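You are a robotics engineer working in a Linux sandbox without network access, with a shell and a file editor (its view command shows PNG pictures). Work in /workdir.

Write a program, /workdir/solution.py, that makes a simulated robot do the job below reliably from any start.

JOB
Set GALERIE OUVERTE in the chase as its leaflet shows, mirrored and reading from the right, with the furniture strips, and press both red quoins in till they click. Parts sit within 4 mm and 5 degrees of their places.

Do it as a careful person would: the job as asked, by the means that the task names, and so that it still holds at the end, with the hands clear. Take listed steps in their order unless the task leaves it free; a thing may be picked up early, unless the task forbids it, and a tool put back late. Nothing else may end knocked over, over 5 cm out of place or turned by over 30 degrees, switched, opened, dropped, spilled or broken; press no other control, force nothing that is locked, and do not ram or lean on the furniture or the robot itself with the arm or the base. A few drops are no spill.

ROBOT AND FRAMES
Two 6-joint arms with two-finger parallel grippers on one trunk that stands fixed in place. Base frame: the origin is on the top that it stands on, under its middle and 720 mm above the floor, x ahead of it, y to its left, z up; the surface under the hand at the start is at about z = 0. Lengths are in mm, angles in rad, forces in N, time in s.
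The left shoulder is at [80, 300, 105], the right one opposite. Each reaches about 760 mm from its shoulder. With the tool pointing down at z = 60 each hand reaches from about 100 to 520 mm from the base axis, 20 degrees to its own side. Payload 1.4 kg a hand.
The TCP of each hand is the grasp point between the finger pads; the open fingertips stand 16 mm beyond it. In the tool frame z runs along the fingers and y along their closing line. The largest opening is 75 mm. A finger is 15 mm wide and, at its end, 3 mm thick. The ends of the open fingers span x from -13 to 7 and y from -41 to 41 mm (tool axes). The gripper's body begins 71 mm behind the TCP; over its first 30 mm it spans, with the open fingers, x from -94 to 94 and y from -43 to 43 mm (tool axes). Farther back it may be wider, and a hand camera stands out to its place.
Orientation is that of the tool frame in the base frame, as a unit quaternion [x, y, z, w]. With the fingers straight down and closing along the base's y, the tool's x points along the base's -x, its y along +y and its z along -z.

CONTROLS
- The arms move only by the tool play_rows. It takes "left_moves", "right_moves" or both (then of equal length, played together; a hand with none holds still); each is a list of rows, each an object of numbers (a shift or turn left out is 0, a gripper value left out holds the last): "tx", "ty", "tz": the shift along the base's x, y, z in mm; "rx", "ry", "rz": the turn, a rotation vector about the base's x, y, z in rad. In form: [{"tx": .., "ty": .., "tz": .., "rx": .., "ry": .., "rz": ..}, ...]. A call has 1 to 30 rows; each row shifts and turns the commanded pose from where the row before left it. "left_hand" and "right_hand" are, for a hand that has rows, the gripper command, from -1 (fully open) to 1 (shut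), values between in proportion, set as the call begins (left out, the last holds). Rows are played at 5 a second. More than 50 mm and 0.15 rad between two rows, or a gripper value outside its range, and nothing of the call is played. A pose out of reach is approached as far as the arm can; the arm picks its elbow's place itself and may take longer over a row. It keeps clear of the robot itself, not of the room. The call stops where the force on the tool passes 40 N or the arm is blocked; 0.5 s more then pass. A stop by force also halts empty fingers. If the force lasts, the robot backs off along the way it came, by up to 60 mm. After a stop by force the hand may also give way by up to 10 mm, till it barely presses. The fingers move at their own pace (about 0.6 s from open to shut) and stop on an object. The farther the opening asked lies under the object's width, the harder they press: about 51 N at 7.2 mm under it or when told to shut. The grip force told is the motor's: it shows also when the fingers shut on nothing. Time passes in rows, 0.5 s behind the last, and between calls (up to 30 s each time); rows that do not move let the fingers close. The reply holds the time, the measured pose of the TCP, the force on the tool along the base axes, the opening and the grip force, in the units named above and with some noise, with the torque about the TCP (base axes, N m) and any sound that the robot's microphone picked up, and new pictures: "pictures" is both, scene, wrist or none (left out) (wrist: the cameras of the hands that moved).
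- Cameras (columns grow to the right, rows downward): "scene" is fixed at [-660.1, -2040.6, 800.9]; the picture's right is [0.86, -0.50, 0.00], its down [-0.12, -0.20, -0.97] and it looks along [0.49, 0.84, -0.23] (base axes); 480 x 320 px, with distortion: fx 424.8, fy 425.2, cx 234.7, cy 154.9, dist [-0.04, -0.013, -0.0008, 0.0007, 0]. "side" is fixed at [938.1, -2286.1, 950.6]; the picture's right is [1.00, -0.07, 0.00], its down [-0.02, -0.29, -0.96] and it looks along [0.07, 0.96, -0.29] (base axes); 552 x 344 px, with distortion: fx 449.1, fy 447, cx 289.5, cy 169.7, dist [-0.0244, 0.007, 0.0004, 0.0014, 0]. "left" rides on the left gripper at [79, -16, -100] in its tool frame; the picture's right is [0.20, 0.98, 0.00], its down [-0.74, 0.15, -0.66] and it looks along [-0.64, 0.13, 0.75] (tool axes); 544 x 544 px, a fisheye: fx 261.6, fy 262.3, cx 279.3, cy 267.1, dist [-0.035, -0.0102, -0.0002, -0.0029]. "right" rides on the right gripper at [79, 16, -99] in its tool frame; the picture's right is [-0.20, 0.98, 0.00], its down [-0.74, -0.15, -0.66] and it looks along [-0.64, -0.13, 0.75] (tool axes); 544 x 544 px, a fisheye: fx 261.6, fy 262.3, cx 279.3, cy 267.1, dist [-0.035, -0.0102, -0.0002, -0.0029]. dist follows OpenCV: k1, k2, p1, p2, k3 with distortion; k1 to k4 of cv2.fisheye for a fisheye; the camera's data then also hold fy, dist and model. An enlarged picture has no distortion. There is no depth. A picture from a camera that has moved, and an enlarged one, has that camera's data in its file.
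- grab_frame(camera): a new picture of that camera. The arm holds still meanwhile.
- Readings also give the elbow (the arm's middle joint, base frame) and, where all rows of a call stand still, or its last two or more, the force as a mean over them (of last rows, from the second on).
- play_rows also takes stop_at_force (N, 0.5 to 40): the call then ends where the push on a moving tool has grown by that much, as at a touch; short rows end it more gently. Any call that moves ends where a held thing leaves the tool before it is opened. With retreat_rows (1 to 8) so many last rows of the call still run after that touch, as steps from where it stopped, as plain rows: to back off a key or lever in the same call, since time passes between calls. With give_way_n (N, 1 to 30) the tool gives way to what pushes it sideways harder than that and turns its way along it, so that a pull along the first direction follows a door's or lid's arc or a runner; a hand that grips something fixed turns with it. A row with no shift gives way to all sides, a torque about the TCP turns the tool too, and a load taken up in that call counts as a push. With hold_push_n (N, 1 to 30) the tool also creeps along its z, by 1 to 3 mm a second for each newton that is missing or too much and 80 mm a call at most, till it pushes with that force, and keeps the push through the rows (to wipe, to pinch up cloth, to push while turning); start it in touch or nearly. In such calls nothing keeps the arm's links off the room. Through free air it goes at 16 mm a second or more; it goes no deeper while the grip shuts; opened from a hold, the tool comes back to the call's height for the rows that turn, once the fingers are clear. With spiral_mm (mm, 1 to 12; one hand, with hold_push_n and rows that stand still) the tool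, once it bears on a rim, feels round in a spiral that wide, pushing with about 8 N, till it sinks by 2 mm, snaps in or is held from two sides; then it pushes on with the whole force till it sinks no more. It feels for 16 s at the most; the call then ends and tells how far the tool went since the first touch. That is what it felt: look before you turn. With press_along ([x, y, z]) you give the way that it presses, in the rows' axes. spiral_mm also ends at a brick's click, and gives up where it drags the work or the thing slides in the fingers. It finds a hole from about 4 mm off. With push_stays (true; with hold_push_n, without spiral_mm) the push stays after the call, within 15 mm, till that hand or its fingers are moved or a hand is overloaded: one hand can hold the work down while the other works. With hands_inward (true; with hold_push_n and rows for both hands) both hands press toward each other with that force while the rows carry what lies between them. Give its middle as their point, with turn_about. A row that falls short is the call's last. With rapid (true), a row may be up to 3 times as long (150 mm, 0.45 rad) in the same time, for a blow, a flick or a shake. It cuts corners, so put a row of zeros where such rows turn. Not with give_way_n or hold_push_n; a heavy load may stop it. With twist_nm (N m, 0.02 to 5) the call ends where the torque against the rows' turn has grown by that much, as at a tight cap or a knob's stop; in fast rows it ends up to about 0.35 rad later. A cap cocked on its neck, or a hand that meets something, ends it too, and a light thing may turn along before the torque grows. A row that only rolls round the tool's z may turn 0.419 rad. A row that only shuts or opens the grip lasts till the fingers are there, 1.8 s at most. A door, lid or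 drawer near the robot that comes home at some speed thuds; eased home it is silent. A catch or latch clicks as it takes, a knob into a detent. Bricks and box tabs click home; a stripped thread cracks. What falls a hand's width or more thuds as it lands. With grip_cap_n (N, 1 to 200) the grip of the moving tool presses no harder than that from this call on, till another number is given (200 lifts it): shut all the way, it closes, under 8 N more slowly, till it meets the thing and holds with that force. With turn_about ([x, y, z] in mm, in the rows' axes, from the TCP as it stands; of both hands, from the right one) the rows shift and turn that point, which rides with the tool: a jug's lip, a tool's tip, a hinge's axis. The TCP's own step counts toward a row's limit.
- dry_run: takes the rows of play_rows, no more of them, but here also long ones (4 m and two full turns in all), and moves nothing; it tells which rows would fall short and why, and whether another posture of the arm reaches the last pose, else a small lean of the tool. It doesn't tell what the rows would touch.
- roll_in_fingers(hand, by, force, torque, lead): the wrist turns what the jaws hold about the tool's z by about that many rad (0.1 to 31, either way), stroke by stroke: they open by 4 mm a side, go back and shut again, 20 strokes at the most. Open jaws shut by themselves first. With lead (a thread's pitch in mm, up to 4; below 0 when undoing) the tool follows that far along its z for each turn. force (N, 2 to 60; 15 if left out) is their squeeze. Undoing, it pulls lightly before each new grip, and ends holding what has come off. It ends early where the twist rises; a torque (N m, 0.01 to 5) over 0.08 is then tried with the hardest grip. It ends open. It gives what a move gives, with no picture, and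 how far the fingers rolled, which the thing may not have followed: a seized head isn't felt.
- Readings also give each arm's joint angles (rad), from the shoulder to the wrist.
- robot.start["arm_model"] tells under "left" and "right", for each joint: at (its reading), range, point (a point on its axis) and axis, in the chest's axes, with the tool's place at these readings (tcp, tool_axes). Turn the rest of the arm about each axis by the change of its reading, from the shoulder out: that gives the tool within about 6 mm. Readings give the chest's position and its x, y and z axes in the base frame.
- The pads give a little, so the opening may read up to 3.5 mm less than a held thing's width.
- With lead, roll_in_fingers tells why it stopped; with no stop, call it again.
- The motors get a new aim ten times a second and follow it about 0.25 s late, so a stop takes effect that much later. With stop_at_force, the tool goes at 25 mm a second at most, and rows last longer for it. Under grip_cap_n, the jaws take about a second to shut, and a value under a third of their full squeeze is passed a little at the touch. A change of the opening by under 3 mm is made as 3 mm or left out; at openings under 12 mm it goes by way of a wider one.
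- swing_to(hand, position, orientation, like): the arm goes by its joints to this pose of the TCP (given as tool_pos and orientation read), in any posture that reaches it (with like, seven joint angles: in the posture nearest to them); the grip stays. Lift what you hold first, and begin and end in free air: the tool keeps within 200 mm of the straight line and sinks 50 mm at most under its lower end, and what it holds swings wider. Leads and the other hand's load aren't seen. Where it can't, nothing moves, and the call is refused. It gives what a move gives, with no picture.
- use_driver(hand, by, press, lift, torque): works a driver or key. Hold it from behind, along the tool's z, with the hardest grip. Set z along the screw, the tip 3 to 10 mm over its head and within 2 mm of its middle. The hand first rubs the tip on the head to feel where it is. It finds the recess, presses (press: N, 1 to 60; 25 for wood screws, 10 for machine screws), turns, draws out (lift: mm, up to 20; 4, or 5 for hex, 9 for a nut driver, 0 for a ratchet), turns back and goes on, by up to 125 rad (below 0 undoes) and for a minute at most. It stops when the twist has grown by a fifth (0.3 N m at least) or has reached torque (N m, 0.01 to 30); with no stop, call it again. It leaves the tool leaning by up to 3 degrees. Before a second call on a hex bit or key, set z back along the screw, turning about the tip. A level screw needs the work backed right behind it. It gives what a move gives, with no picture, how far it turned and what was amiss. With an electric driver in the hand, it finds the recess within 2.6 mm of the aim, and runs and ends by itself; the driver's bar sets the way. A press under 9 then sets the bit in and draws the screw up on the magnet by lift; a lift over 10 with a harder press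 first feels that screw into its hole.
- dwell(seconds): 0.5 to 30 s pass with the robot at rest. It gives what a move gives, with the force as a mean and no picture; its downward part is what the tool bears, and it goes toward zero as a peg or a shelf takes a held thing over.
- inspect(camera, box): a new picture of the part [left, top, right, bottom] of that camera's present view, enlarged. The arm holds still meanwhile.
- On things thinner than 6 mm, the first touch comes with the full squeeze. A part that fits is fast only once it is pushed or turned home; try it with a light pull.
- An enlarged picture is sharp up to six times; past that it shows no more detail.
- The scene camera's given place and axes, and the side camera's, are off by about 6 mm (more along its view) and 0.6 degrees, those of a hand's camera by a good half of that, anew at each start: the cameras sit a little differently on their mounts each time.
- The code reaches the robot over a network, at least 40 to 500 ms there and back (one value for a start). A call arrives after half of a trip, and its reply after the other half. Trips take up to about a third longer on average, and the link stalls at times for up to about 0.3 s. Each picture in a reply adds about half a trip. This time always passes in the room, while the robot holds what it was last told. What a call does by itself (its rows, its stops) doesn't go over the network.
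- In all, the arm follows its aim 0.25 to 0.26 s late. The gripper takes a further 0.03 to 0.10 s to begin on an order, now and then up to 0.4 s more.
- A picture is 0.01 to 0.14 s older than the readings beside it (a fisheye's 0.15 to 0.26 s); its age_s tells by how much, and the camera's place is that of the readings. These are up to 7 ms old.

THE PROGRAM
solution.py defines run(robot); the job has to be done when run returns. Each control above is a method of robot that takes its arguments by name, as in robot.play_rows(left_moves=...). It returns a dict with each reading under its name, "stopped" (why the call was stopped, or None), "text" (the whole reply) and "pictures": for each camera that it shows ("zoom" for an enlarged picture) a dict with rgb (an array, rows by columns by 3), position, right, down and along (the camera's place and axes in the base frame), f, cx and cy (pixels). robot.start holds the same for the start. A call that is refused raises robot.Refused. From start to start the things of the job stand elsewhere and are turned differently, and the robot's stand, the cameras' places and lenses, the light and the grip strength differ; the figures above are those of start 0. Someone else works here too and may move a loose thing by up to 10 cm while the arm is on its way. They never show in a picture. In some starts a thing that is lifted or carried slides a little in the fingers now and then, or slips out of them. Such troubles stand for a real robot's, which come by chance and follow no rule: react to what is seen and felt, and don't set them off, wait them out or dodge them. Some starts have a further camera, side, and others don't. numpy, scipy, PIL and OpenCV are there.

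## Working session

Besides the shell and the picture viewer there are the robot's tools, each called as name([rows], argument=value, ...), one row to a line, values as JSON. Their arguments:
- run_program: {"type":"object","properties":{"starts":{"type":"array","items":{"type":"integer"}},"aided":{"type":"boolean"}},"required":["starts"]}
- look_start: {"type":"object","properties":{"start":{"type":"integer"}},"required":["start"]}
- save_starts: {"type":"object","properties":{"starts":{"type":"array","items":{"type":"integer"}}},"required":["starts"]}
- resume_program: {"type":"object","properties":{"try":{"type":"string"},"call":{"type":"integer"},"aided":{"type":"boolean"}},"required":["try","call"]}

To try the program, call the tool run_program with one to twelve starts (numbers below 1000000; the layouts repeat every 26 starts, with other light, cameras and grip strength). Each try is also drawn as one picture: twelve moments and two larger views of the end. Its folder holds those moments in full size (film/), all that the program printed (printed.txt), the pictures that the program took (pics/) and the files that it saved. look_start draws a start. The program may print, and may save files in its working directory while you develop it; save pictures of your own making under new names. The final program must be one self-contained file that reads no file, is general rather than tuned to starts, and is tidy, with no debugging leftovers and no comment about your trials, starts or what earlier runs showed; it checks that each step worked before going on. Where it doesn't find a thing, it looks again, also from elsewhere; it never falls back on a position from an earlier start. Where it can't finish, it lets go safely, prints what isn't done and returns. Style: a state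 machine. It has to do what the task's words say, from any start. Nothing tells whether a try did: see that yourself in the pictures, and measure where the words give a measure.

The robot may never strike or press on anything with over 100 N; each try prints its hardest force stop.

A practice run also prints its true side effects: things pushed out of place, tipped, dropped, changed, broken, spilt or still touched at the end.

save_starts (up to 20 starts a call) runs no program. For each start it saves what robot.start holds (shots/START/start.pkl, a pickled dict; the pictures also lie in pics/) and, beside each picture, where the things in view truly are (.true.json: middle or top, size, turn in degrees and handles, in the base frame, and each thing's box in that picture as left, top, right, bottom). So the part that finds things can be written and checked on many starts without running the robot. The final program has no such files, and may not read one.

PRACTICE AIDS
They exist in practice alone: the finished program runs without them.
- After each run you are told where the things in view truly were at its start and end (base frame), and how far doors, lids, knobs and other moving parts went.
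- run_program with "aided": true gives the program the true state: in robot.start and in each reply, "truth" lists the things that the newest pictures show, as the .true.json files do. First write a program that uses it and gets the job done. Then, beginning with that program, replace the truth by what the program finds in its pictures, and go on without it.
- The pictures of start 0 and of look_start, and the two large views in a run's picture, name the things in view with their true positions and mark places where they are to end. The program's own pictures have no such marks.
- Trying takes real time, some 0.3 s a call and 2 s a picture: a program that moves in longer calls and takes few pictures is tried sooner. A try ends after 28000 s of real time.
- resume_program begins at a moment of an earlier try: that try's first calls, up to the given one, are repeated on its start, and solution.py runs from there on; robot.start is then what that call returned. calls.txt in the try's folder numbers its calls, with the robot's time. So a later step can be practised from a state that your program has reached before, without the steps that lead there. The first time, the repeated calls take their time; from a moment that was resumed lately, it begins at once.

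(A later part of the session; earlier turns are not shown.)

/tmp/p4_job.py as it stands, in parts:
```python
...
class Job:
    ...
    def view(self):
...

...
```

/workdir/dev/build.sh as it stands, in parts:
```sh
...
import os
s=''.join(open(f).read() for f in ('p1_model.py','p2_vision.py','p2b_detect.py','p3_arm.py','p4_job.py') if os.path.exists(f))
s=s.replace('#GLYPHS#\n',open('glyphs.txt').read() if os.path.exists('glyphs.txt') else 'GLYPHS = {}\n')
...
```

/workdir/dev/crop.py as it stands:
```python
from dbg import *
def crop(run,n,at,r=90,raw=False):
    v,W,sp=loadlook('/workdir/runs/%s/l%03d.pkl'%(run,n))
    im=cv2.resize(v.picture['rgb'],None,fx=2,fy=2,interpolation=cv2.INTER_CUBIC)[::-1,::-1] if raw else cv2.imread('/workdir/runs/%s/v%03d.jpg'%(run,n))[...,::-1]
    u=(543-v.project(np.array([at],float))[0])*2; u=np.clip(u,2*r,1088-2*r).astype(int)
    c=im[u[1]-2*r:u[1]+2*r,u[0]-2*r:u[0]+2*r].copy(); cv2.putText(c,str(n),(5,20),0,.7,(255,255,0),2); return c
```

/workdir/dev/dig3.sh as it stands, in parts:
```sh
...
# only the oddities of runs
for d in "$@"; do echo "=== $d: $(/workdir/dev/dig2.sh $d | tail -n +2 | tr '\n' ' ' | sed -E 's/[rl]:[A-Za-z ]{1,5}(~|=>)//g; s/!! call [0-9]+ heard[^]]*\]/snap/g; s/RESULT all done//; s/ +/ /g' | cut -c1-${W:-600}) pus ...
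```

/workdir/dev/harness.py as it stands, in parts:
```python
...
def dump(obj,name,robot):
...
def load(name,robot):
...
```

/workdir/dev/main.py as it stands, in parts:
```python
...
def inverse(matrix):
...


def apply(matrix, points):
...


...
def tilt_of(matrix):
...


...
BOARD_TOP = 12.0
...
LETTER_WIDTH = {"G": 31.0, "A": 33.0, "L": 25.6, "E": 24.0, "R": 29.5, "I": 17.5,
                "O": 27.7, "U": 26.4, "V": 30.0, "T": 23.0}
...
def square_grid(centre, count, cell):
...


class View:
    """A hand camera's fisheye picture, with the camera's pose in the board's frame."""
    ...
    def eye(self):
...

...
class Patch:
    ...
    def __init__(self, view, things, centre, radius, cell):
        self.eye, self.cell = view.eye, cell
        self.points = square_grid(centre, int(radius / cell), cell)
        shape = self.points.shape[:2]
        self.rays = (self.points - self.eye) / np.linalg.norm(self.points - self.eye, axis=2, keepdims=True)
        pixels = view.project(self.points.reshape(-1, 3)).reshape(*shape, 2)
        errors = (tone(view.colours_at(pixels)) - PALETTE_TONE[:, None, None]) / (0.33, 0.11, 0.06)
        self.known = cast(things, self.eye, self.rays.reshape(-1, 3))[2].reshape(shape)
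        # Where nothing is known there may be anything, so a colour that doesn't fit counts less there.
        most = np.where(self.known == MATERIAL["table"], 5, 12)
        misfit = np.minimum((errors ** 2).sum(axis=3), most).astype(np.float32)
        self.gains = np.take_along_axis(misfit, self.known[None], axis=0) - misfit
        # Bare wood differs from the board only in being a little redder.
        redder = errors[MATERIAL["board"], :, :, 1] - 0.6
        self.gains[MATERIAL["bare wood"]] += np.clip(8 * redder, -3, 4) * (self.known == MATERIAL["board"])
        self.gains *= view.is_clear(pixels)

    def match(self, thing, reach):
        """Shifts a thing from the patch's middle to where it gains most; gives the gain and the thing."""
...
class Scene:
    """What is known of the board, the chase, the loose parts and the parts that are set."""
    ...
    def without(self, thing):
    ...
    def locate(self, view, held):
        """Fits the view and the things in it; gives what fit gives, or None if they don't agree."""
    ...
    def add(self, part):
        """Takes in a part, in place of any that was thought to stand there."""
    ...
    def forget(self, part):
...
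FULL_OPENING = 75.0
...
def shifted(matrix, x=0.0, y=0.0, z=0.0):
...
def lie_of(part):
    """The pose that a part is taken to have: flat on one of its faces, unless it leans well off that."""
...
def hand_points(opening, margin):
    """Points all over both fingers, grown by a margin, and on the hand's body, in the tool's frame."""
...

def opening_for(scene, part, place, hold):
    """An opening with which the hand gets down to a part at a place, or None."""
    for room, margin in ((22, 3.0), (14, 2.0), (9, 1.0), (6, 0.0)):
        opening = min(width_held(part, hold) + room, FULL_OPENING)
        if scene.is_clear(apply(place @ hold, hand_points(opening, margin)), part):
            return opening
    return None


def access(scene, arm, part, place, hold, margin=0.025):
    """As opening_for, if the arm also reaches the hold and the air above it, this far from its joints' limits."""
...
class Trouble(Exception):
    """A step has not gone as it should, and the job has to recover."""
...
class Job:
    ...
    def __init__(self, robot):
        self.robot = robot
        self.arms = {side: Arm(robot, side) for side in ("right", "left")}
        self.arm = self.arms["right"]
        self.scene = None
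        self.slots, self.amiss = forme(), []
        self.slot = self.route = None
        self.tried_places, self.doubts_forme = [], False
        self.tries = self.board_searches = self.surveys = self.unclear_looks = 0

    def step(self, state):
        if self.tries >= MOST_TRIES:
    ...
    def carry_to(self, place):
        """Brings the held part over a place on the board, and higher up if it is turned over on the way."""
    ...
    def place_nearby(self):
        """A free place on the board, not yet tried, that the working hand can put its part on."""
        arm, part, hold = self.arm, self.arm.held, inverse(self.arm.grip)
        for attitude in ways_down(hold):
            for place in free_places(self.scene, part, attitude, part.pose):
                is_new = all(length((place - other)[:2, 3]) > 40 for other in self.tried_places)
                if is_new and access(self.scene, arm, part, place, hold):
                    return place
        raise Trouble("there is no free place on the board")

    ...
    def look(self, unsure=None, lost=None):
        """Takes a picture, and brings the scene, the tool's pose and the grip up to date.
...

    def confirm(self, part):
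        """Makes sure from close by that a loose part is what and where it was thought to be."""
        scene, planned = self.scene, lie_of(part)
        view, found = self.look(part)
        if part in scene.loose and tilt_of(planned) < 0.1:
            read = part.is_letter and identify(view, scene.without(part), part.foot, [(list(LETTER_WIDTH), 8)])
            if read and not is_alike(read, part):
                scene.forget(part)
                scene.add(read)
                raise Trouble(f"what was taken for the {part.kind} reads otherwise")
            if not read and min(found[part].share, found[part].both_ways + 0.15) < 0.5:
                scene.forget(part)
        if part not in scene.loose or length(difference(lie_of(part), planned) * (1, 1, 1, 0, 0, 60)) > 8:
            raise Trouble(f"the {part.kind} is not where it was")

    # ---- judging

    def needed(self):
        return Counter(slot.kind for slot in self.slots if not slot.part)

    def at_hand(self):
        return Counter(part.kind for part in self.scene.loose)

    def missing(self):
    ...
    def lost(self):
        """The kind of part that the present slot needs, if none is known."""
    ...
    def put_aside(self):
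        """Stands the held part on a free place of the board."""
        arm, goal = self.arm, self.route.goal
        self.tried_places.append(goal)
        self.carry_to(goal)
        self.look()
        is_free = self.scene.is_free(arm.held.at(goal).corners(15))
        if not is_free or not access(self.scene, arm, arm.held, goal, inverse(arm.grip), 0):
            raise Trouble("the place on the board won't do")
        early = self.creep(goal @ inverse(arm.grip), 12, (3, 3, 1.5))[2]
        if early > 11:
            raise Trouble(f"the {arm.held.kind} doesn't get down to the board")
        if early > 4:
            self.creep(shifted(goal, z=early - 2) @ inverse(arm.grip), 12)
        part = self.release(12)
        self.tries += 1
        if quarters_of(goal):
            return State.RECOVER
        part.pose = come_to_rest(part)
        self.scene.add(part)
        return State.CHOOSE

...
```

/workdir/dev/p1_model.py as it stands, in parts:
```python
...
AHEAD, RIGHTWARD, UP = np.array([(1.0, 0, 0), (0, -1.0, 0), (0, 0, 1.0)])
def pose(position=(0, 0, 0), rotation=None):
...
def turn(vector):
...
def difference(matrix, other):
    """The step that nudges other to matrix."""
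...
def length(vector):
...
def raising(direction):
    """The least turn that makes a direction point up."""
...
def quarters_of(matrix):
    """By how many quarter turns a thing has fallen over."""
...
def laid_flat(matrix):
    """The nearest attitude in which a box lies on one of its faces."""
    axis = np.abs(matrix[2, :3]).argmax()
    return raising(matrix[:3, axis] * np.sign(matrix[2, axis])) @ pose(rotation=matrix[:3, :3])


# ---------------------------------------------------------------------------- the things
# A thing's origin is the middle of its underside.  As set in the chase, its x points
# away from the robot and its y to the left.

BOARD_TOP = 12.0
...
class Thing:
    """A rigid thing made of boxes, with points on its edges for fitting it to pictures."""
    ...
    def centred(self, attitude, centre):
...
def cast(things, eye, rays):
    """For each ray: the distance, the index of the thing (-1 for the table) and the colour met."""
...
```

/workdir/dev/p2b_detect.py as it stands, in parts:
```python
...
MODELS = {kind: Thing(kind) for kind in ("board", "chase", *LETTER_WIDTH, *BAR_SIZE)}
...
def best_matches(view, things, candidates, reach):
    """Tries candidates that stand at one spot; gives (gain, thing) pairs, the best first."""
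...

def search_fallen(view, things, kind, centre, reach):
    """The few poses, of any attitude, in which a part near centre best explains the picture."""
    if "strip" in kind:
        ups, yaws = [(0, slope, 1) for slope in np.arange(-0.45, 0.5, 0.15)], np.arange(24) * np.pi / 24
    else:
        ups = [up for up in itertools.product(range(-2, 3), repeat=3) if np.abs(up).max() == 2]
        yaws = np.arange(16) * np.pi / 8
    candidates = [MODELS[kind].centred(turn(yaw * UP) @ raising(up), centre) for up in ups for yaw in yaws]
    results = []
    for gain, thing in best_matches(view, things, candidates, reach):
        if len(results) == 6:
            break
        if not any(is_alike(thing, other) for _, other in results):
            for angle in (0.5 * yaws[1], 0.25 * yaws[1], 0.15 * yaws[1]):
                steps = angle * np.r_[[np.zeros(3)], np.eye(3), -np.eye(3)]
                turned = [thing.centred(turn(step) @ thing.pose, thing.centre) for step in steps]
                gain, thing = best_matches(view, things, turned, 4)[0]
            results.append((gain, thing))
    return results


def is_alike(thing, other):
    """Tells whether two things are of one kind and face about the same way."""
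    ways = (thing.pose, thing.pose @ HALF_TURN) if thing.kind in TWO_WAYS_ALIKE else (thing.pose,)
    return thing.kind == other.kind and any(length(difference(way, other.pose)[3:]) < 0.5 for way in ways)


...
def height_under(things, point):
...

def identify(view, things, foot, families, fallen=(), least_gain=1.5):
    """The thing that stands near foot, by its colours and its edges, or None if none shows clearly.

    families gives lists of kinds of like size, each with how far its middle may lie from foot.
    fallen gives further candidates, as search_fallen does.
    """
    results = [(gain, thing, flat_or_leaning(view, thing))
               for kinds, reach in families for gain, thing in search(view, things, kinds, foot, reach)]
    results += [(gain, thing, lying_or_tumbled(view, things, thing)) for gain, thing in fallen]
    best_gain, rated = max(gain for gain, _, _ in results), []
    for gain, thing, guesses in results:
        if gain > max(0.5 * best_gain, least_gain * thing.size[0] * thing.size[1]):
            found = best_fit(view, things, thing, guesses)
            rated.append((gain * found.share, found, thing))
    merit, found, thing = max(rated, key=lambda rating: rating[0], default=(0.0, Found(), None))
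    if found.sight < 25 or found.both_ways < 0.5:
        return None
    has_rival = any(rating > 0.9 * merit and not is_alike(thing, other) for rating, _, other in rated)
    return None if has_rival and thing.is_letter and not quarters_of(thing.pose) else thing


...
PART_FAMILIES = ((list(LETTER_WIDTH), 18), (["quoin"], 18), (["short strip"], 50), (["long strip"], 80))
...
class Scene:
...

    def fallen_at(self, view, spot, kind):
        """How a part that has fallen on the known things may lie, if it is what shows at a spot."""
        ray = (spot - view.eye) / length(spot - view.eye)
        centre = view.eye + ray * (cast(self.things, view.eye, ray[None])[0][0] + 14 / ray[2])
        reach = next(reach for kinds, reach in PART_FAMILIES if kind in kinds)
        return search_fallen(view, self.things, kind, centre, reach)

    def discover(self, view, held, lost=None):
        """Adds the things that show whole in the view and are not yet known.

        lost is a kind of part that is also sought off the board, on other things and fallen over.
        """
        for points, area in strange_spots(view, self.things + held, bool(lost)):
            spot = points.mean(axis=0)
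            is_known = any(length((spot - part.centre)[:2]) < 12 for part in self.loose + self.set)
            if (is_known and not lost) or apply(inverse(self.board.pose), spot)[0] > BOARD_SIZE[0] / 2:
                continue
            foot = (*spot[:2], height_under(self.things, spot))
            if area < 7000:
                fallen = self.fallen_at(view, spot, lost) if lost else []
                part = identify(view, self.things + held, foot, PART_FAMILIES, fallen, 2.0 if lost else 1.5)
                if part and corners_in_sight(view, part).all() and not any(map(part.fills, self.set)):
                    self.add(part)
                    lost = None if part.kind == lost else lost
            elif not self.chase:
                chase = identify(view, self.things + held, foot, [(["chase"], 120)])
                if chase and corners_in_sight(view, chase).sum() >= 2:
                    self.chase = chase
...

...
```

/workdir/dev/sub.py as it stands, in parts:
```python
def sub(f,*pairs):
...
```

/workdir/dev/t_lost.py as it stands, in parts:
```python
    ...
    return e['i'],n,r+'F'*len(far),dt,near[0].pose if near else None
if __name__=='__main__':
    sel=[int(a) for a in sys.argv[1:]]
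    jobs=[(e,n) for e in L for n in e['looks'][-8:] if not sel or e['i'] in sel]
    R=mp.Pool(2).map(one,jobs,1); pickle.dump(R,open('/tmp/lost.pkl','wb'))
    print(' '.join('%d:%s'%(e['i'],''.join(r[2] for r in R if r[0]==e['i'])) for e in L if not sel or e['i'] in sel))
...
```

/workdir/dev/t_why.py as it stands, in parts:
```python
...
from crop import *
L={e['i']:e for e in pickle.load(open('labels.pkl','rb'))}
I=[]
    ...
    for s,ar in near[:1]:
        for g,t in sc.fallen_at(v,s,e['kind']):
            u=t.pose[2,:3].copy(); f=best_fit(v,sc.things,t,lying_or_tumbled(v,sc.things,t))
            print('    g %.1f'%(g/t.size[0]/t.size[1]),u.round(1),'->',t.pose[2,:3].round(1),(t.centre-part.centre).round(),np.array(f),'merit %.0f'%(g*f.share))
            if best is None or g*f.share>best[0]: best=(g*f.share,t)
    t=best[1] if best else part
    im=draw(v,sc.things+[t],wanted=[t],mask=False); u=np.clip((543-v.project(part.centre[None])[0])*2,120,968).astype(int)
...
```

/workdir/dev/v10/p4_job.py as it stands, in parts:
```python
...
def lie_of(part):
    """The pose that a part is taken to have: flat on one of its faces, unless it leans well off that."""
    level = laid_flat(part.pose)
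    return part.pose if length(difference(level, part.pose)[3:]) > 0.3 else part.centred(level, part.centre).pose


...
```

View /tmp/m.png

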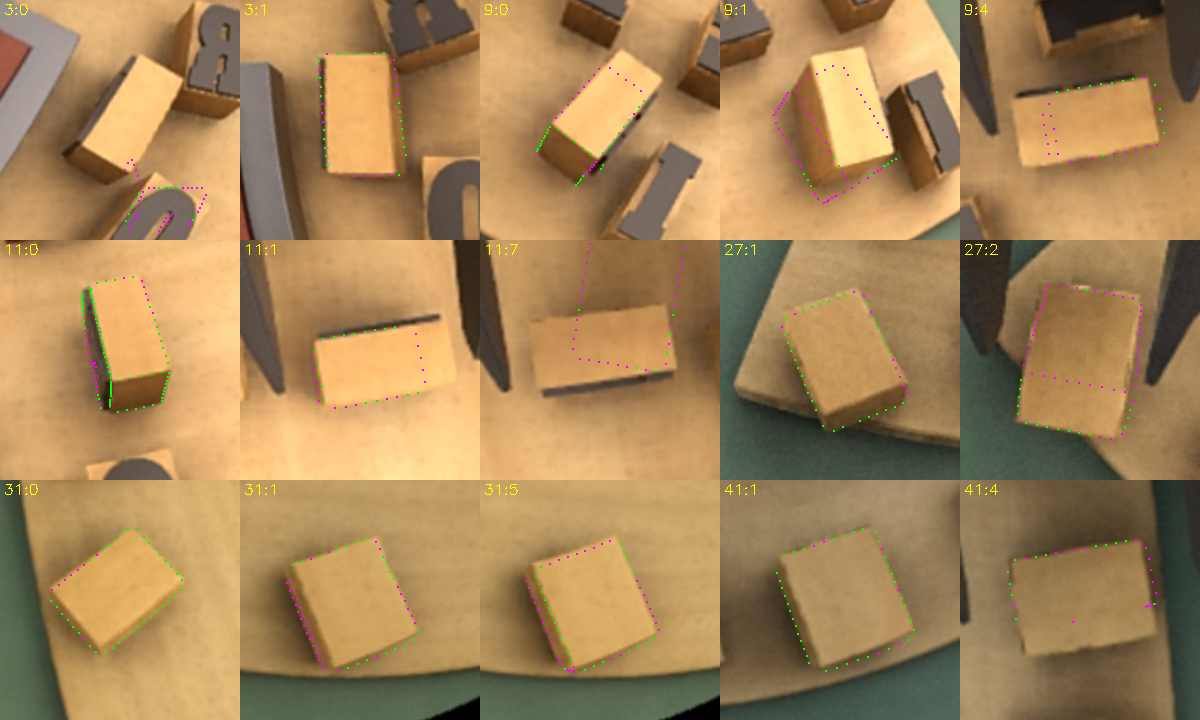

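```bash
cd /workdir/dev; python3 - <<'EOF'
from sub import sub
s=open('p2b_detect.py').read()
a=s.index('def search_fallen('); b=s.index('def is_alike(')
s=s[:a]+'''def likeliest(view, things, candidates, reach, count, axes):
    """The few unlike candidates that best explain the picture, each turned about some axes to suit it better."""
    results = []
    for gain, thing in best_matches(view, things, candidates, reach):
        if len(results) < count and not any(is_alike(thing, other) for _, other in results):
            for angle in np.array([0.2, 0.1, 0.05]) * 45 / max(thing.size.max(), 45):
                steps = angle * np.r_[[np.zeros(3)], axes, -axes]
                turned = [thing.centred(turn(step) @ thing.pose, thing.centre) for step in steps]
                gain, thing = best_matches(view, things, turned, 4)[0]
            results.append((gain, thing))
    return results


def search_fallen(view, things, kind, spot, reach):
    """The ways in which a fallen part may lie, if it is what shows at a spot, with their gains:
    on each of its other faces, and askew where there is something to lean on."""
    model, ray = MODELS[kind], (spot - view.eye) / length(spot - view.eye)
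    ground = view.eye + ray * cast(things, view.eye, ray[None])[0][0]

    def candidates(ups, height, yaws):
        return [model.centred(turn(yaw * UP) @ raising(up), ground + ray * height / ray[2])
                for up in ups for yaw in yaws]
    if "strip" in kind:
        ups = [(0, slope, 1) for slope in np.arange(-0.45, 0.5, 0.15)]
        return likeliest(view, things, candidates(ups, 14, np.arange(24) * np.pi / 24), reach, 6, np.eye(3))
    results, yaws = [], np.arange(16) * np.pi / 8
    for up in (RIGHTWARD, -RIGHTWARD, AHEAD, -AHEAD, -UP):
        lying = candidates([up], np.abs(up) @ model.size / 2, yaws)
        results += likeliest(view, things, lying, reach, 2, UP[None])
    around = square_grid(ground + ray * 14 / ray[2], 3, 10.0).reshape(-1, 3)
    if np.ptp([height_under(things, point) for point in around]) > 2:
        ups = [up for up in itertools.product(range(-2, 3), repeat=3) if np.abs(up).max() == 2]
        results += likeliest(view, things, candidates(ups, 14, yaws), reach, 6, np.eye(3))
    return results


'''+s[b:]
a=s.index('    def fallen_at('); b=s.index('    def discover(')
s=s[:a]+s[b:]
open('p2b_detect.py','w').write(s)
sub('p2b_detect.py',
('''                fallen = self.fallen_at(view, spot, lost) if lost else []
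''','''                fallen = [pair for kinds, reach in PART_FAMILIES if lost in kinds
                          for pair in search_fallen(view, self.things, lost, spot, reach)]
'''),
('''            rated.append((gain * found.share, found, thing))
''','''            rated.append((gain * found.share * likelihood(thing), found, thing))
'''),
('''    if found.sight < 25 or found.both_ways < 0.5:
        return None
''','''    if not thing or found.sight < (10 if quarters_of(thing.pose) else 25) or found.both_ways < 0.5:
        return None
'''),
('''def identify(''','''def likelihood(thing):
    """Things mostly stand upright, and else rather lie on a face than lean on something."""
    return 0.75 if is_askew(thing.pose, 0.3) else 0.9 if quarters_of(thing.pose) else 1.0


def identify('''))
sub('p1_model.py',('''    return raising(matrix[:3, axis] * np.sign(matrix[2, axis])) @ pose(rotation=matrix[:3, :3])
''','''    return raising(matrix[:3, axis] * np.sign(matrix[2, axis])) @ pose(rotation=matrix[:3, :3])


def is_askew(matrix):
    """Tells whether a box leans well off all attitudes in which it would lie on a face."""
    return np.abs(matrix[2, :3]).max() < np.cos(0.3)
'''))
sub('p2b_detect.py',('is_askew(thing.pose, 0.3)','is_askew(thing.pose)'))
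sub('p4_job.py',('''    level = laid_flat(part.pose)
    return part.pose if length(difference(level, part.pose)[3:]) > 0.3 else part.centred(level, part.centre).pose
''','''    return part.pose if is_askew(part.pose) else part.centred(laid_flat(part.pose), part.centre).pose
'''))
sub('t_why.py',("sc.fallen_at(v,s,e['kind'])","search_fallen(v,sc.things,e['kind'],s,18)"),("if best is None or g*f.share>best[0]: best=(g*f.share,t)","if best is None or g*f.share*likelihood(t)>best[0]: best=(g*f.share*likelihood(t),t)"))
EOF
./build.sh; cat >> t_lost.py <<'EOF'
    from collections import defaultdict
    D=defaultdict(list)
    for r in R:
        if r[4] is not None: D[r[0]].append(r)
    for e in L:
        if any('x' in r[2] for r in D[e['i']]): print(e['i'],e['kind'],'label z',e['pose'][:3,2].round(1),'|',' '.join(str(r[4][:3,2].round(1)) for r in D[e['i']]).replace('  ',' ').replace('-0. ','0 ').replace('0. ','0 '))
EOF
export OMP_NUM_THREADS=1 OPENBLAS_NUM_THREADS=1; time python3 t_lost.py 0 3 5 9 11 17 18 27 31 33 34 35 40 41 43
```

```text
0:xYY 3:.YYY 5:.Y. 9:...YY 11:xxxxxxxx 17:... 18:YYYYYYYY 27:YYY 31:xxx.xxxx 33:.F.YY. 34:Y.YY. 35:xx 40:.Fx. 41:YYYY. 43:YYYY
{'Y': 32, 'x': 19, '.': 18, 'F': 2, '-': 0} time 5.6 max 26.7
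0 G label z [-0. -1.  0.] | [0 1. 0.] [0 -1. 0.] [0 -1. -0.]
11 R label z [-0.1 -0.1 -1. ] | [ 0 1. -0.] [0 1. 0.] [ 0.1 1. 0 ] [ 0 1. -0.] [0 1. 0.1] [0 1. 0.] [ 0 1. -0.] [0 1. 0.]
31 V label z [-0.5  0.9  0. ] | [0 0 -1.] [-0.1 0.1 -1. ] [0 0 -1.] [0 -0.1 -1. ] [-0.1 0.1 -1. ] [0 0 -1.] [ 0 0 -1.]
35 I label z [ 0.1  0.  -1. ] | [ 0.1 0 -1. ] [1. 0 0.]
40 G label z [-0.   0.3 -0.9] | [ 0 -1. 0.]
real	3m25.155s
user	6m41.052s
sys	0m2.368s
```

```bash
cd /workdir/dev; python3 - <<'EOF'
import pickle
L=pickle.load(open('labels.pkl','rb')); R=pickle.load(open('/tmp/lost.pkl','rb'))
for i,k in((11,0),(31,0),(35,1),(40,0)):
    L[i]['pose']=[r for r in R if r[0]==i and r[4] is not None][k][4]
pickle.dump(L,open('labels.pkl','wb'))
s=open('t_why.py').read()
s=s.replace("for g,t in search_fallen(v,sc.things,e['kind'],s,18):","rows=[]\n        for g,t in search_fallen(v,sc.things,e['kind'],s,18):")
s=s.replace("            print('    g %.1f'%(g/t.size[0]/t.size[1]),u.round(1),'->',t.pose[2,:3].round(1),(t.centre-part.centre).round(),np.array(f),'merit %.0f'%(g*f.share))","            rows.append((g*f.share*likelihood(t),'    g %.1f up %s z %s d %s %s'%(g/t.size[0]/t.size[1],t.pose[2,:3].round(1),t.pose[:3,2].round(1),(t.centre-part.centre).round(),np.array(f))))")
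s=s.replace("    t=best[1] if best else part","        for m,r in sorted(rows)[::-1][:3]: print(r,round(m))\n    t=best[1] if best else part")
open('t_why.py','w').write(s)
EOF
export OMP_NUM_THREADS=1; python3 t_why.py 0:0 3:0 5:0 5:2 9:0 9:1 9:2 17:0 17:2 33:0 33:1 33:4 34:1 34:4 35:0 40:0 40:2 41:4 31:3
```

```text
0:0 G 95 label up [-0.  1.  0.] spots 2 [(array([  2., -36.]), 1341.0), (array([-4.,  9.]), 819.0)]
    g 3.7 up [-0.  -0.1 -1. ] z [-0.1 -0.  -1. ] d [-15. -11.  20.] [45.27  0.41  0.36] 1754
    g 3.6 up [-0.1  0.4 -0.9] z [ 0.4 -0.1 -0.9] d [-16. -12.  21.] [20.23  0.47  0.33] 1644
    g 3.6 up [ 0.1 -0.4 -0.9] z [ 0.4 -0.1 -0.9] d [-16. -12.  21.] [20.23  0.47  0.33] 1644
3:0 E 236 label up [ 0. -1.  0.] spots 2 [(array([-22.,  -5.]), 882.0)]
    g 0.6 up [ 0. -1. -0.] z [ 0.1  1.  -0. ] d [-1.  0.  2.] [85.03  0.71  0.65] 378
    g 0.5 up [-0.  1. -0.] z [ 0.1  1.  -0. ] d [-1.  0.  3.] [93.56  0.69  0.64] 334
    g 1.4 up [-0.7  0.   0.7] z [-0.7 -0.3  0.7] d [-33. -26.   4.] [58.95  0.28  0.25] 293
5:0 A 182 label up [ 0. -1. -0.] spots 2 [(array([-0.,  9.]), 720.0)]
    g 2.1 up [ 0.  1. -0.] z [-0.4 -0.9 -0. ] d [-0. -0.  2.] [56.4   0.52  0.49] 1336
    g 1.6 up [ 1.   0.  -0.1] z [-0.4 -0.9 -0.1] d [-6.  3.  4.] [38.27  0.63  0.52] 1244
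    g 1.7 up [-1. -0.  0.] z [-0.4 -0.9  0. ] d [-6.  0.  6.] [67.07  0.49  0.23] 1042
5:2 A 197 label up [ 0. -1. -0.] spots 1 [(array([2., 3.]), 1350.0)]
    g 6.4 up [ 0.  1. -0.] z [-0.4 -0.9 -0. ] d [-0.  0.  2.] [41.2   0.59  0.49] 4711
    g 5.8 up [ 1. -0.  0.] z [-0.4 -0.9  0. ] d [-7.  4.  6.] [41.46  0.63  0.61] 4548
    g 6.3 up [-0. -1. -0.] z [-0.4 -0.9 -0. ] d [-0.  0.  2.] [41.    0.52  0.46] 4075
9:0 G 101 label up [0. 1. 0.] spots 2 [(array([-14.,   6.]), 342.0)]
    g -0.7 up [-1.  -0.1  0. ] z [-0.1  1.   0. ] d [-8.  5.  7.] [56.81  0.21  0.13] -171
    g -0.7 up [ 1.  0. -0.] z [-0.2  1.  -0. ] d [-10.   7.   6.] [37.63  0.2   0.13] -174
    g -0.8 up [0. 1. 0.] z [0. 1. 0.] d [0. 5. 1.] [41.36  0.41  0.4 ] -372
9:1 G 103 label up [0. 1. 0.] spots 1 [(array([ 3., 12.]), 612.0)]
    g -0.3 up [-0.  1. -0.] z [-0.1 -1.  -0. ] d [0. 0. 0.] [57.94  0.6   0.52] -233
    g -0.4 up [ 0. -1. -0.] z [-0.1 -1.  -0. ] d [0. 0. 0.] [56.07  0.66  0.6 ] -274
    g -1.4 up [1. 0. 0.] z [ 0.7 -0.7  0. ] d [-5. 11.  6.] [47.42  0.2   0.16] -332
9:2 G 121 label up [0. 1. 0.] spots 1 []
17:0 R 289 label up [-0.6 -0.6 -0.6] spots 2 [(array([-7., 12.]), 1557.0)]
    g 9.4 up [ 0. -0. -1.] z [ 0.  0. -1.] d [-0.  6. -2.] [41.    0.45  0.3 ] 4683
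    g 8.8 up [ 0. -0. -1.] z [ 0.  0. -1.] d [-0.  6. -2.] [43.79  0.46  0.3 ] 4496
    g 9.1 up [ 0.4 -0.1 -0.9] z [ 0.4  0.2 -0.9] d [-4.  6.  1.] [37.71  0.53  0.51] 4451
17:2 R 295 label up [-0.6 -0.6 -0.6] spots 3 [(array([-4., 13.]), 2151.0)]
    g 10.4 up [ 0.7 -0.3 -0.6] z [ 0.7  0.5 -0.6] d [-1.  2.  0.] [51.24  0.5   0.38] 4873
    g 10.4 up [-0.7  0.3 -0.6] z [ 0.7  0.5 -0.6] d [-1.  2.  0.] [53.24  0.49  0.38] 4688
    g 10.3 up [-0.7 -0.4 -0.5] z [ 0.6 -0.6 -0.5] d [-1.  0.  1.] [53.36  0.43  0.23] 4099
33:0 I 229 label up [-0.1 -0.1 -1. ] spots 2 []
33:1 I 233 label up [-0.1 -0.1 -1. ] spots 2 []
33:4 I 260 label up [-0.1 -0.1 -1. ] spots 3 []
34:1 I 292 label up [ 0. -0. -1.] spots 1 [(array([-2.,  8.]), 747.0)]
    g 9.8 up [-0. -0. -1.] z [-0.  0. -1.] d [ 0. -2. -1.] [40.13  0.63  0.43] 4056
    g 6.7 up [-0.1 -0.  -1. ] z [-0.1 -0.  -1. ] d [ 0. -1. -0.] [39.96  0.66  0.65] 2917
    g 8.4 up [-0.  1. -0.] z [ 0.6 -0.8 -0. ] d [ 3. -8. -4.] [43.22  0.49  0.45] 2698
34:4 I 313 label up [ 0. -0. -1.] spots 3 []
35:0 I 334 label up [0. 1. 0.] spots 1 [(array([-0.,  4.]), 1026.0)]
    g 9.1 up [ 0.   0.1 -1. ] z [ 0.1  0.  -1. ] d [-3. -0. -1.] [40.43  0.89  0.88] 5336
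    g 8.9 up [-0. -1.  0.] z [1. 0. 0.] d [ 0. -0.  0.] [43.7   0.83  0.81] 4879
    g 8.9 up [0. 1. 0.] z [1. 0. 0.] d [ 0. -0.  0.] [43.7   0.83  0.81] 4860
40:0 G 109 label up [ 0. -1.  0.] spots 2 []
40:2 G 121 label up [ 0. -1.  0.] spots 3 [(array([2., 6.]), 1440.0)]
    g 4.3 up [-0.  -0.1 -1. ] z [ 0.  -0.1 -1. ] d [-1.  4. -6.] [43.83  0.65  0.48] 3288
    g 4.3 up [ 0.   0.1 -1. ] z [ 0.  -0.1 -1. ] d [-1.  4. -6.] [43.83  0.65  0.48] 3288
    g 3.8 up [-0. -1. -0.] z [-0.  1. -0.] d [-0.  0. -2.] [47.02  0.64  0.57] 2858
41:4 G 172 label up [ 0.  0. -1.] spots 4 [(array([-1., -1.]), 1647.0)]
    g 6.7 up [-0. -1.  0.] z [-0.1  1.   0. ] d [ 0. -2.  4.] [9.45 0.47 0.45] 3673
    g 6.8 up [0. 1. 0.] z [-0.1  1.   0. ] d [ 0. -2.  4.] [10.07  0.44  0.43] 3463
    g 6.6 up [-0.  0. -1.] z [-0. -0. -1.] d [ 1. -2.  0.] [16.93  0.43  0.32] 3316
31:3 V 423 label up [ 0. -0. -1.] spots 3 [(array([2., 3.]), 2079.0)]
    g 11.5 up [-0.  0. -1.] z [-0.  0. -1.] d [-1.  1. -0.] [46.13  0.54  0.49] 7103
    g 11.5 up [ 0. -0. -1.] z [-0.  0. -1.] d [-1.  1. -0.] [46.13  0.54  0.49] 7100
    g 8.9 up [ 0. -1.  0.] z [ 0.5 -0.9  0. ] d [-4.  5.  1.] [36.38  0.59  0.55] 5981
```

View /tmp/m.png

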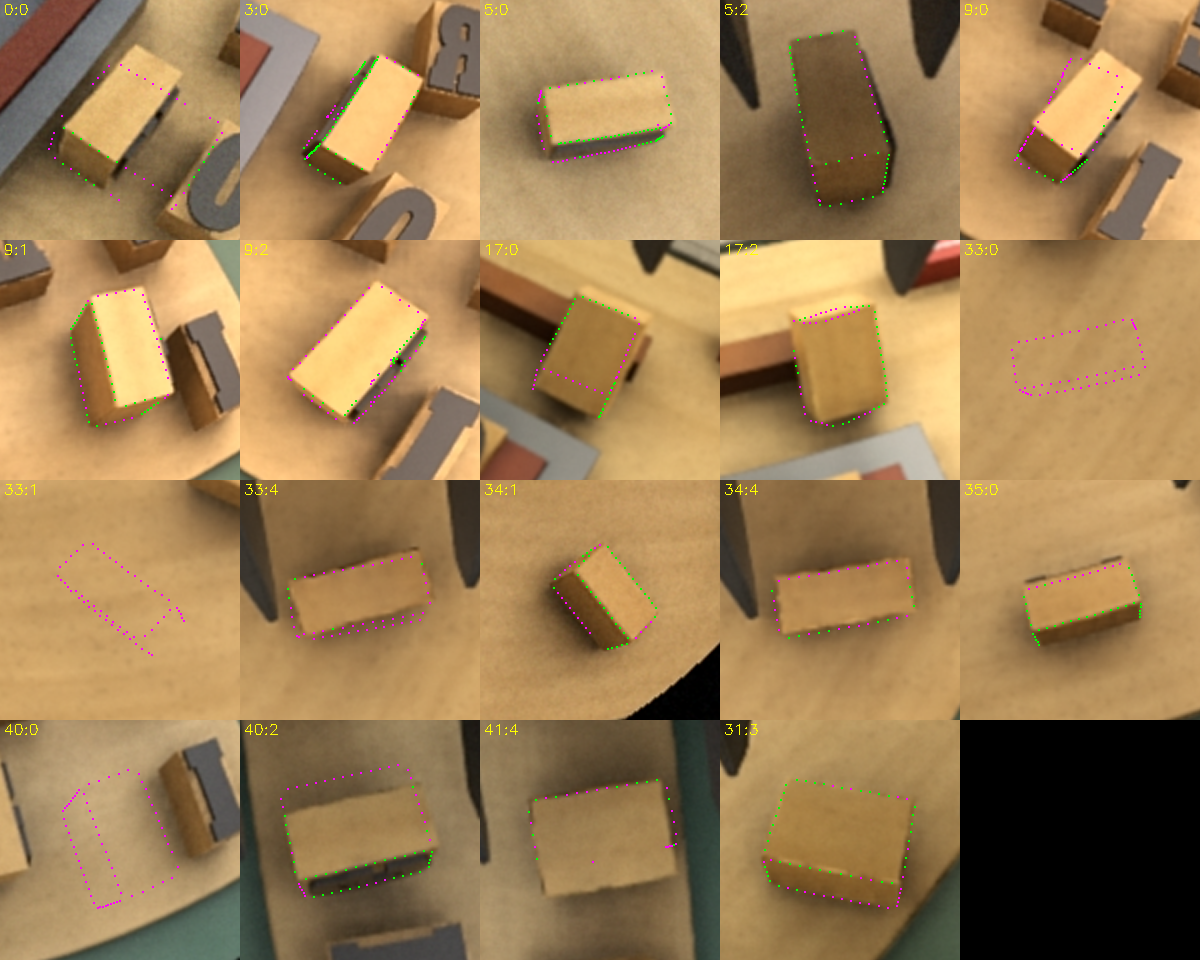

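```bash
cd /workdir/dev; grep -h "unsure" ../runs/034_start631*/log.txt -B3 | awk '/^== PICK/{p=1} /^== [^P]/{p=0} /unsure/&&p{print}' | wc -l
python3 - <<'EOF'
import re,glob,numpy as np,collections
D=collections.defaultdict(list);H=collections.defaultdict(list)
for f in glob.glob('/workdir/runs/03[1-4]_*/log.txt'):
    st=None
    for l in open(f):
        if l.startswith('== '): st=l.split()[1]
        m=re.match(r'\s+unsure (.*?) \[(.*?)\]',l)
        if m and st=='PICK': D[m[1] if len(m[1])>1 else 'letter'].append([float(x) for x in m[2].split()])
        m=re.match(r'\s+held (.*?) \[(.*?)\]',l)
        if m and st=='PUT_ASIDE': H[m[1] if len(m[1])>1 else 'letter'].append([float(x) for x in m[2].split()])
for n,d in(('confirm',D),('held',H)):
  for k,v in d.items():
    v=np.array(v); print(n,k,len(v),'share',np.percentile(v[:,1],(1,5,25,50,75)).round(2),'both',np.percentile(v[:,2],(1,5,25,50)).round(2))
EOF
```

```text
149
confirm short strip 108 share [0.01 0.56 0.9  0.94 0.98] both [0.   0.21 0.8  0.9 ]
confirm letter 1000 share [0.6  0.71 0.86 0.92 0.95] both [0.51 0.64 0.83 0.9 ]
confirm long strip 151 share [0.6  0.7  0.82 0.89 0.94] both [0.53 0.6  0.75 0.85]
confirm quoin 113 share [0.66 0.9  1.   1.   1.  ] both [0.57 0.68 1.   1.  ]
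held short strip 50 share [0.83 0.85 0.89 0.91 0.92] both [0.71 0.79 0.86 0.87]
held letter 319 share [0.5  0.59 0.72 0.8  0.84] both [0.43 0.52 0.66 0.77]
held long strip 51 share [0.79 0.84 0.88 0.89 0.92] both [0.76 0.81 0.87 0.89]
held quoin 4 share [0.59 0.61 0.74 0.8  0.84] both [0.59 0.61 0.72 0.77]
```

```bash
cd /workdir/dev; python3 - <<'EOF'
from sub import sub
sub('p2b_detect.py',('np.clip(8 * redder, -3, 4)','np.clip(8 * redder, -1.5, 4)'))
s=open('p4_job.py').read()
a=s.index('    def confirm('); b=s.index('    # ---- judging')
s=s[:a]+'''    def confirm(self, part):
        """Makes sure from close by that a loose part is what it was taken for, and lies where and how it was seen."""
        scene, planned = self.scene, lie_of(part)
        view, found = self.look(part)
        if part in scene.loose:
            others, share = scene.without(part), min(found[part].share, found[part].both_ways + 0.15)
            is_upright = tilt_of(planned) < 0.1
            is_doubtful = share < (0.85 if part.kind == "quoin" else 0.5)     # only a stripe tells a quoin's top
            fallen = search_fallen(view, others, part.kind, part.centre, 8) if is_doubtful else []
            family = (list(LETTER_WIDTH) if part.is_letter else [part.kind], 8)
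            read = (is_doubtful or (part.is_letter and is_upright)) and identify(view, others, part.foot, [family], fallen)
            if read and not is_alike(read, part):
                scene.forget(part)
                scene.add(read)
                raise Trouble(f"what was taken for the {part.kind} looks otherwise from close by")
            if read and share < 0.5:
                part.pose = read.pose
            elif share < (0.5 if is_upright else 0.25):
                scene.forget(part)
        if part not in scene.loose or length(difference(lie_of(part), planned) * (1, 1, 1, 0, 0, 60)) > 8:
            raise Trouble(f"the {part.kind} is not where it was")

'''+s[b:]
open('p4_job.py','w').write(s)
sub('p4_job.py',
('''            read = (is_doubtful or (part.is_letter and is_upright)) and identify(view, others, part.foot, [family], fallen)
''','''            read = (fallen or (part.is_letter and is_upright)) and identify(view, others, part.foot, [family], fallen)
'''),
('''def opening_for(''','''def tips_over_board(place, hold):
    """A held part's place on the board, raised where the fingertips stand out under the part."""
    lowest = apply(place @ hold, hand_points(FULL_OPENING, 0))[:, 2].min()
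    return shifted(place, z=max(0.0, BOARD_TOP + 2 - lowest))


def opening_for('''),
('''                if is_new and access(self.scene, arm, part, place, hold):
                    return place
''','''                if is_new and access(self.scene, arm, part, tips_over_board(place, hold), hold):
                    return place
'''),
('''        arm, goal = self.arm, self.route.goal
        self.tried_places.append(goal)
        self.carry_to(goal)
        self.look()
        is_free''','''        arm = self.arm
        self.tried_places.append(self.route.goal)
        self.carry_to(self.route.goal)
        _, found = self.look()
        if found[arm.held].share < 0.45:
            self.scene.unexplained = []     # what shows is the part itself, held otherwise than thought
        goal = tips_over_board(self.route.goal, inverse(arm.grip))
        is_free'''))
EOF
./build.sh; awk 'length>120' main.py | cut -c1-80 | head; cat ../runs/035_*/log.txt | grep -E "^[A-Z_]+: " | sed -E 's/the ([A-Z]|quoin|long strip|short strip) /the X /' | sort | uniq -c | sort -rn; cat ../runs/035_*/log.txt | grep '!! call' | grep -v heard | sed -E 's/call [0-9]+//; s/[0-9.]+ (mm|rad|degrees)/N/g; s/row[s]? [0-9, to]+/row /' | cut -c1-200 | sort | uniq -c | sort -rn | head -20
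```

```text
     44 RECOVER: there is no free place on the board
     24 PUT_ASIDE: the place on the board won't do
     20 SET: the X has slipped out of the fingers
     13 PUT_ASIDE: the X has slipped out of the fingers
      9 FINISH: there is no free place on the board
      5 PICK: the X is not where it was
      4 PRESS: the X has not clicked
      4 PICK: the hand has not got to its goal
      3 SET: the X has slid in the fingers
      1 RECOVER: stopped in row 2 (left hand): the arm was blocked (arm near the robot's body); the commanded pose is now the measured one
      1 PICK: what was taken for the X reads otherwise
      1 PICK: the fingers have not shut on the I
      1 CHECK: the X doesn't show clearly
      6    !!  play_rows STOPPED None ['right hand out of reach, approached as far as the arm can: row (row 1: joint 4 at its end (1 is at the shoulder); short by N and N)']
      4    !!  play_rows STOPPED stopped in row (right hand): the force on the tool passed its limit at 40 N (the readings are from after the stop); the commanded pose is now the measured one []
      2    !!  play_rows STOPPED None ['right hand out of reach, approached as far as the arm can: row (row 5: joint 4 at its end (1 is at the shoulder); short by N and N)']
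      2    !!  play_rows STOPPED None ['right hand out of reach, approached as far as the arm can: row (row 2: joint 4 at its end (1 is at the shoulder); short by N and N)']
      2    !!  play_rows STOPPED None ['left hand out of reach, approached as far as the arm can: row (row 1: joint 4 at its end (1 is at the shoulder); short by N and N)']
      2    !!  play_rows STOPPED None ['left hand out of reach, approached as far as the arm can: row (row 11: joint 4 at its end (1 is at the shoulder); short by N and N)']
      2    !!  play_rows STOPPED None ["left hand out of reach, approached as far as the arm can: row (row 1: the arm would meet the robot's body; short by N and N)"]
      1    !!  play_rows STOPPED stopped in row (left hand): the arm was blocked (arm near the robot's body); the commanded pose is now the measured one ["left hand out of reach, approached as far as the arm 
      1    !!  play_rows STOPPED None ['right hand out of reach, approached as far as the arm can: row (row 8: joint 4 at its end (1 is at the shoulder); short by N and N)']
      1    !!  play_rows STOPPED None ['right hand out of reach, approached as far as the arm can: row (row 7: joint 4 at its end (1 is at the shoulder); short by N and N)']
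      1    !!  play_rows STOPPED None ['right hand out of reach, approached as far as the arm can: row (row 3: joint 4 at its end (1 is at the shoulder); short by N and N)']
      1    !!  play_rows STOPPED None ['right hand out of reach, approached as far as the arm can: row (row 13: joint 4 at its end (1 is at the shoulder); short by N and N)']
      1    !!  play_rows STOPPED None ['left hand out of reach, approached as far as the arm can: row (row 8: joint 4 at its end (1 is at the shoulder); short by N and N)']
      1    !!  play_rows STOPPED None ['left hand out of reach, approached as far as the arm can: row (row 3: joint 4 at its end (1 is at the shoulder); short by N and N)']
      1    !!  play_rows STOPPED None ['left hand out of reach, approached as far as the arm can: row (row 2: joint 4 at its end (1 is at the shoulder); short by N and N)']
      1    !!  play_rows STOPPED None ["left hand out of reach, approached as far as the arm can: row (row 11: the arm would meet the robot's body; short by N and N)"]
```

```bash
cd /workdir/dev; cat > t_reg.py <<'EOF'
"""unexplained blobs and discoveries on natural looks: present sources against an older main"""
import glob,random,pickle,importlib,sys,multiprocessing as mp,numpy as np,cv2
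cv2.setNumThreads(1)
MS=[importlib.import_module(n) for n in(sys.argv[1],'main')]
def one(f):
    d=pickle.load(open(f,'rb')); out=[]
    if not d['things']: return None
    for M in MS:
        v=M.View(d['pic'],d['pose'],d['mount'],d['opening']); W=[M.Thing(k,p) for k,p,_ in d['things']]
        sc=M.Scene(W[0]); ch=[t for t in W if t.kind=='chase']
        if ch: sc.chase=ch[0]; i=W.index(sc.chase); sc.loose=W[1:i]; sc.set=W[i+1:]
        else: sc.loose=W[1:]
        held=[M.Thing(*d['held'])] if d['held'] else []
        if not sc.locate(v,held): return None
        old=list(sc.loose); sc.discover(v,held)
        out.append((sorted(t.kind for t in sc.loose if t not in old),[(tuple(u.mean(0)[:2].round()),len(u)) for u in sc.unexplained]))
    return f,out
if __name__=='__main__':
    F=sorted(glob.glob('/workdir/runs/03[2-4]_*/l*.pkl')); random.Random(1).shuffle(F)
    R=[r for r in mp.Pool(2).map(one,F[:int(sys.argv[2])],1) if r]
    print(len(R),'blobs',[sum(len(o[k][1]) for _,o in R) for k in(0,1)],'new',[sum(len(o[k][0]) for _,o in R) for k in(0,1)])
    for f,o in R:
        if o[0][0]!=o[1][0] or len(o[0][1])!=len(o[1][1]): print(f[14:],str(o).replace('np.float64',''))
EOF
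export OMP_NUM_THREADS=1 OPENBLAS_NUM_THREADS=1; time python3 t_reg.py main_v10 260 | cut -c1-330
```

```text
251 blobs [50, 52] new [46, 46]
032_start41008/l056.pkl [([], []), ([], [(((297.0), (187.0)), 549)])]
032_start41008/l020.pkl [([], [(((480.0), (213.0)), 1305)]), ([], [(((480.0), (213.0)), 1305), (((301.0), (192.0)), 306)])]
real	3m38.349s
user	7m8.513s
sys	0m3.692s
```

```bash
cd /workdir/dev; cp main.py main_v11.py; cat dig4.sh
```

```text
#!/bin/bash
for d in "$@"; do /workdir/dev/dig3.sh $d | sed -E 's/!! call ([0-9]+) play_rows STOPPED stopped in row [0-9]+ \((r|l)[a-z]* hand\):?/STOP\1/g; s/SURV[0-9]+ \+quoin [-0-9 ]+\+short strip [-0-9 ]+//; s/the hand has not got to its goal/short/g; s/is not where it was/moved/g; s/ the / /g'; done
```

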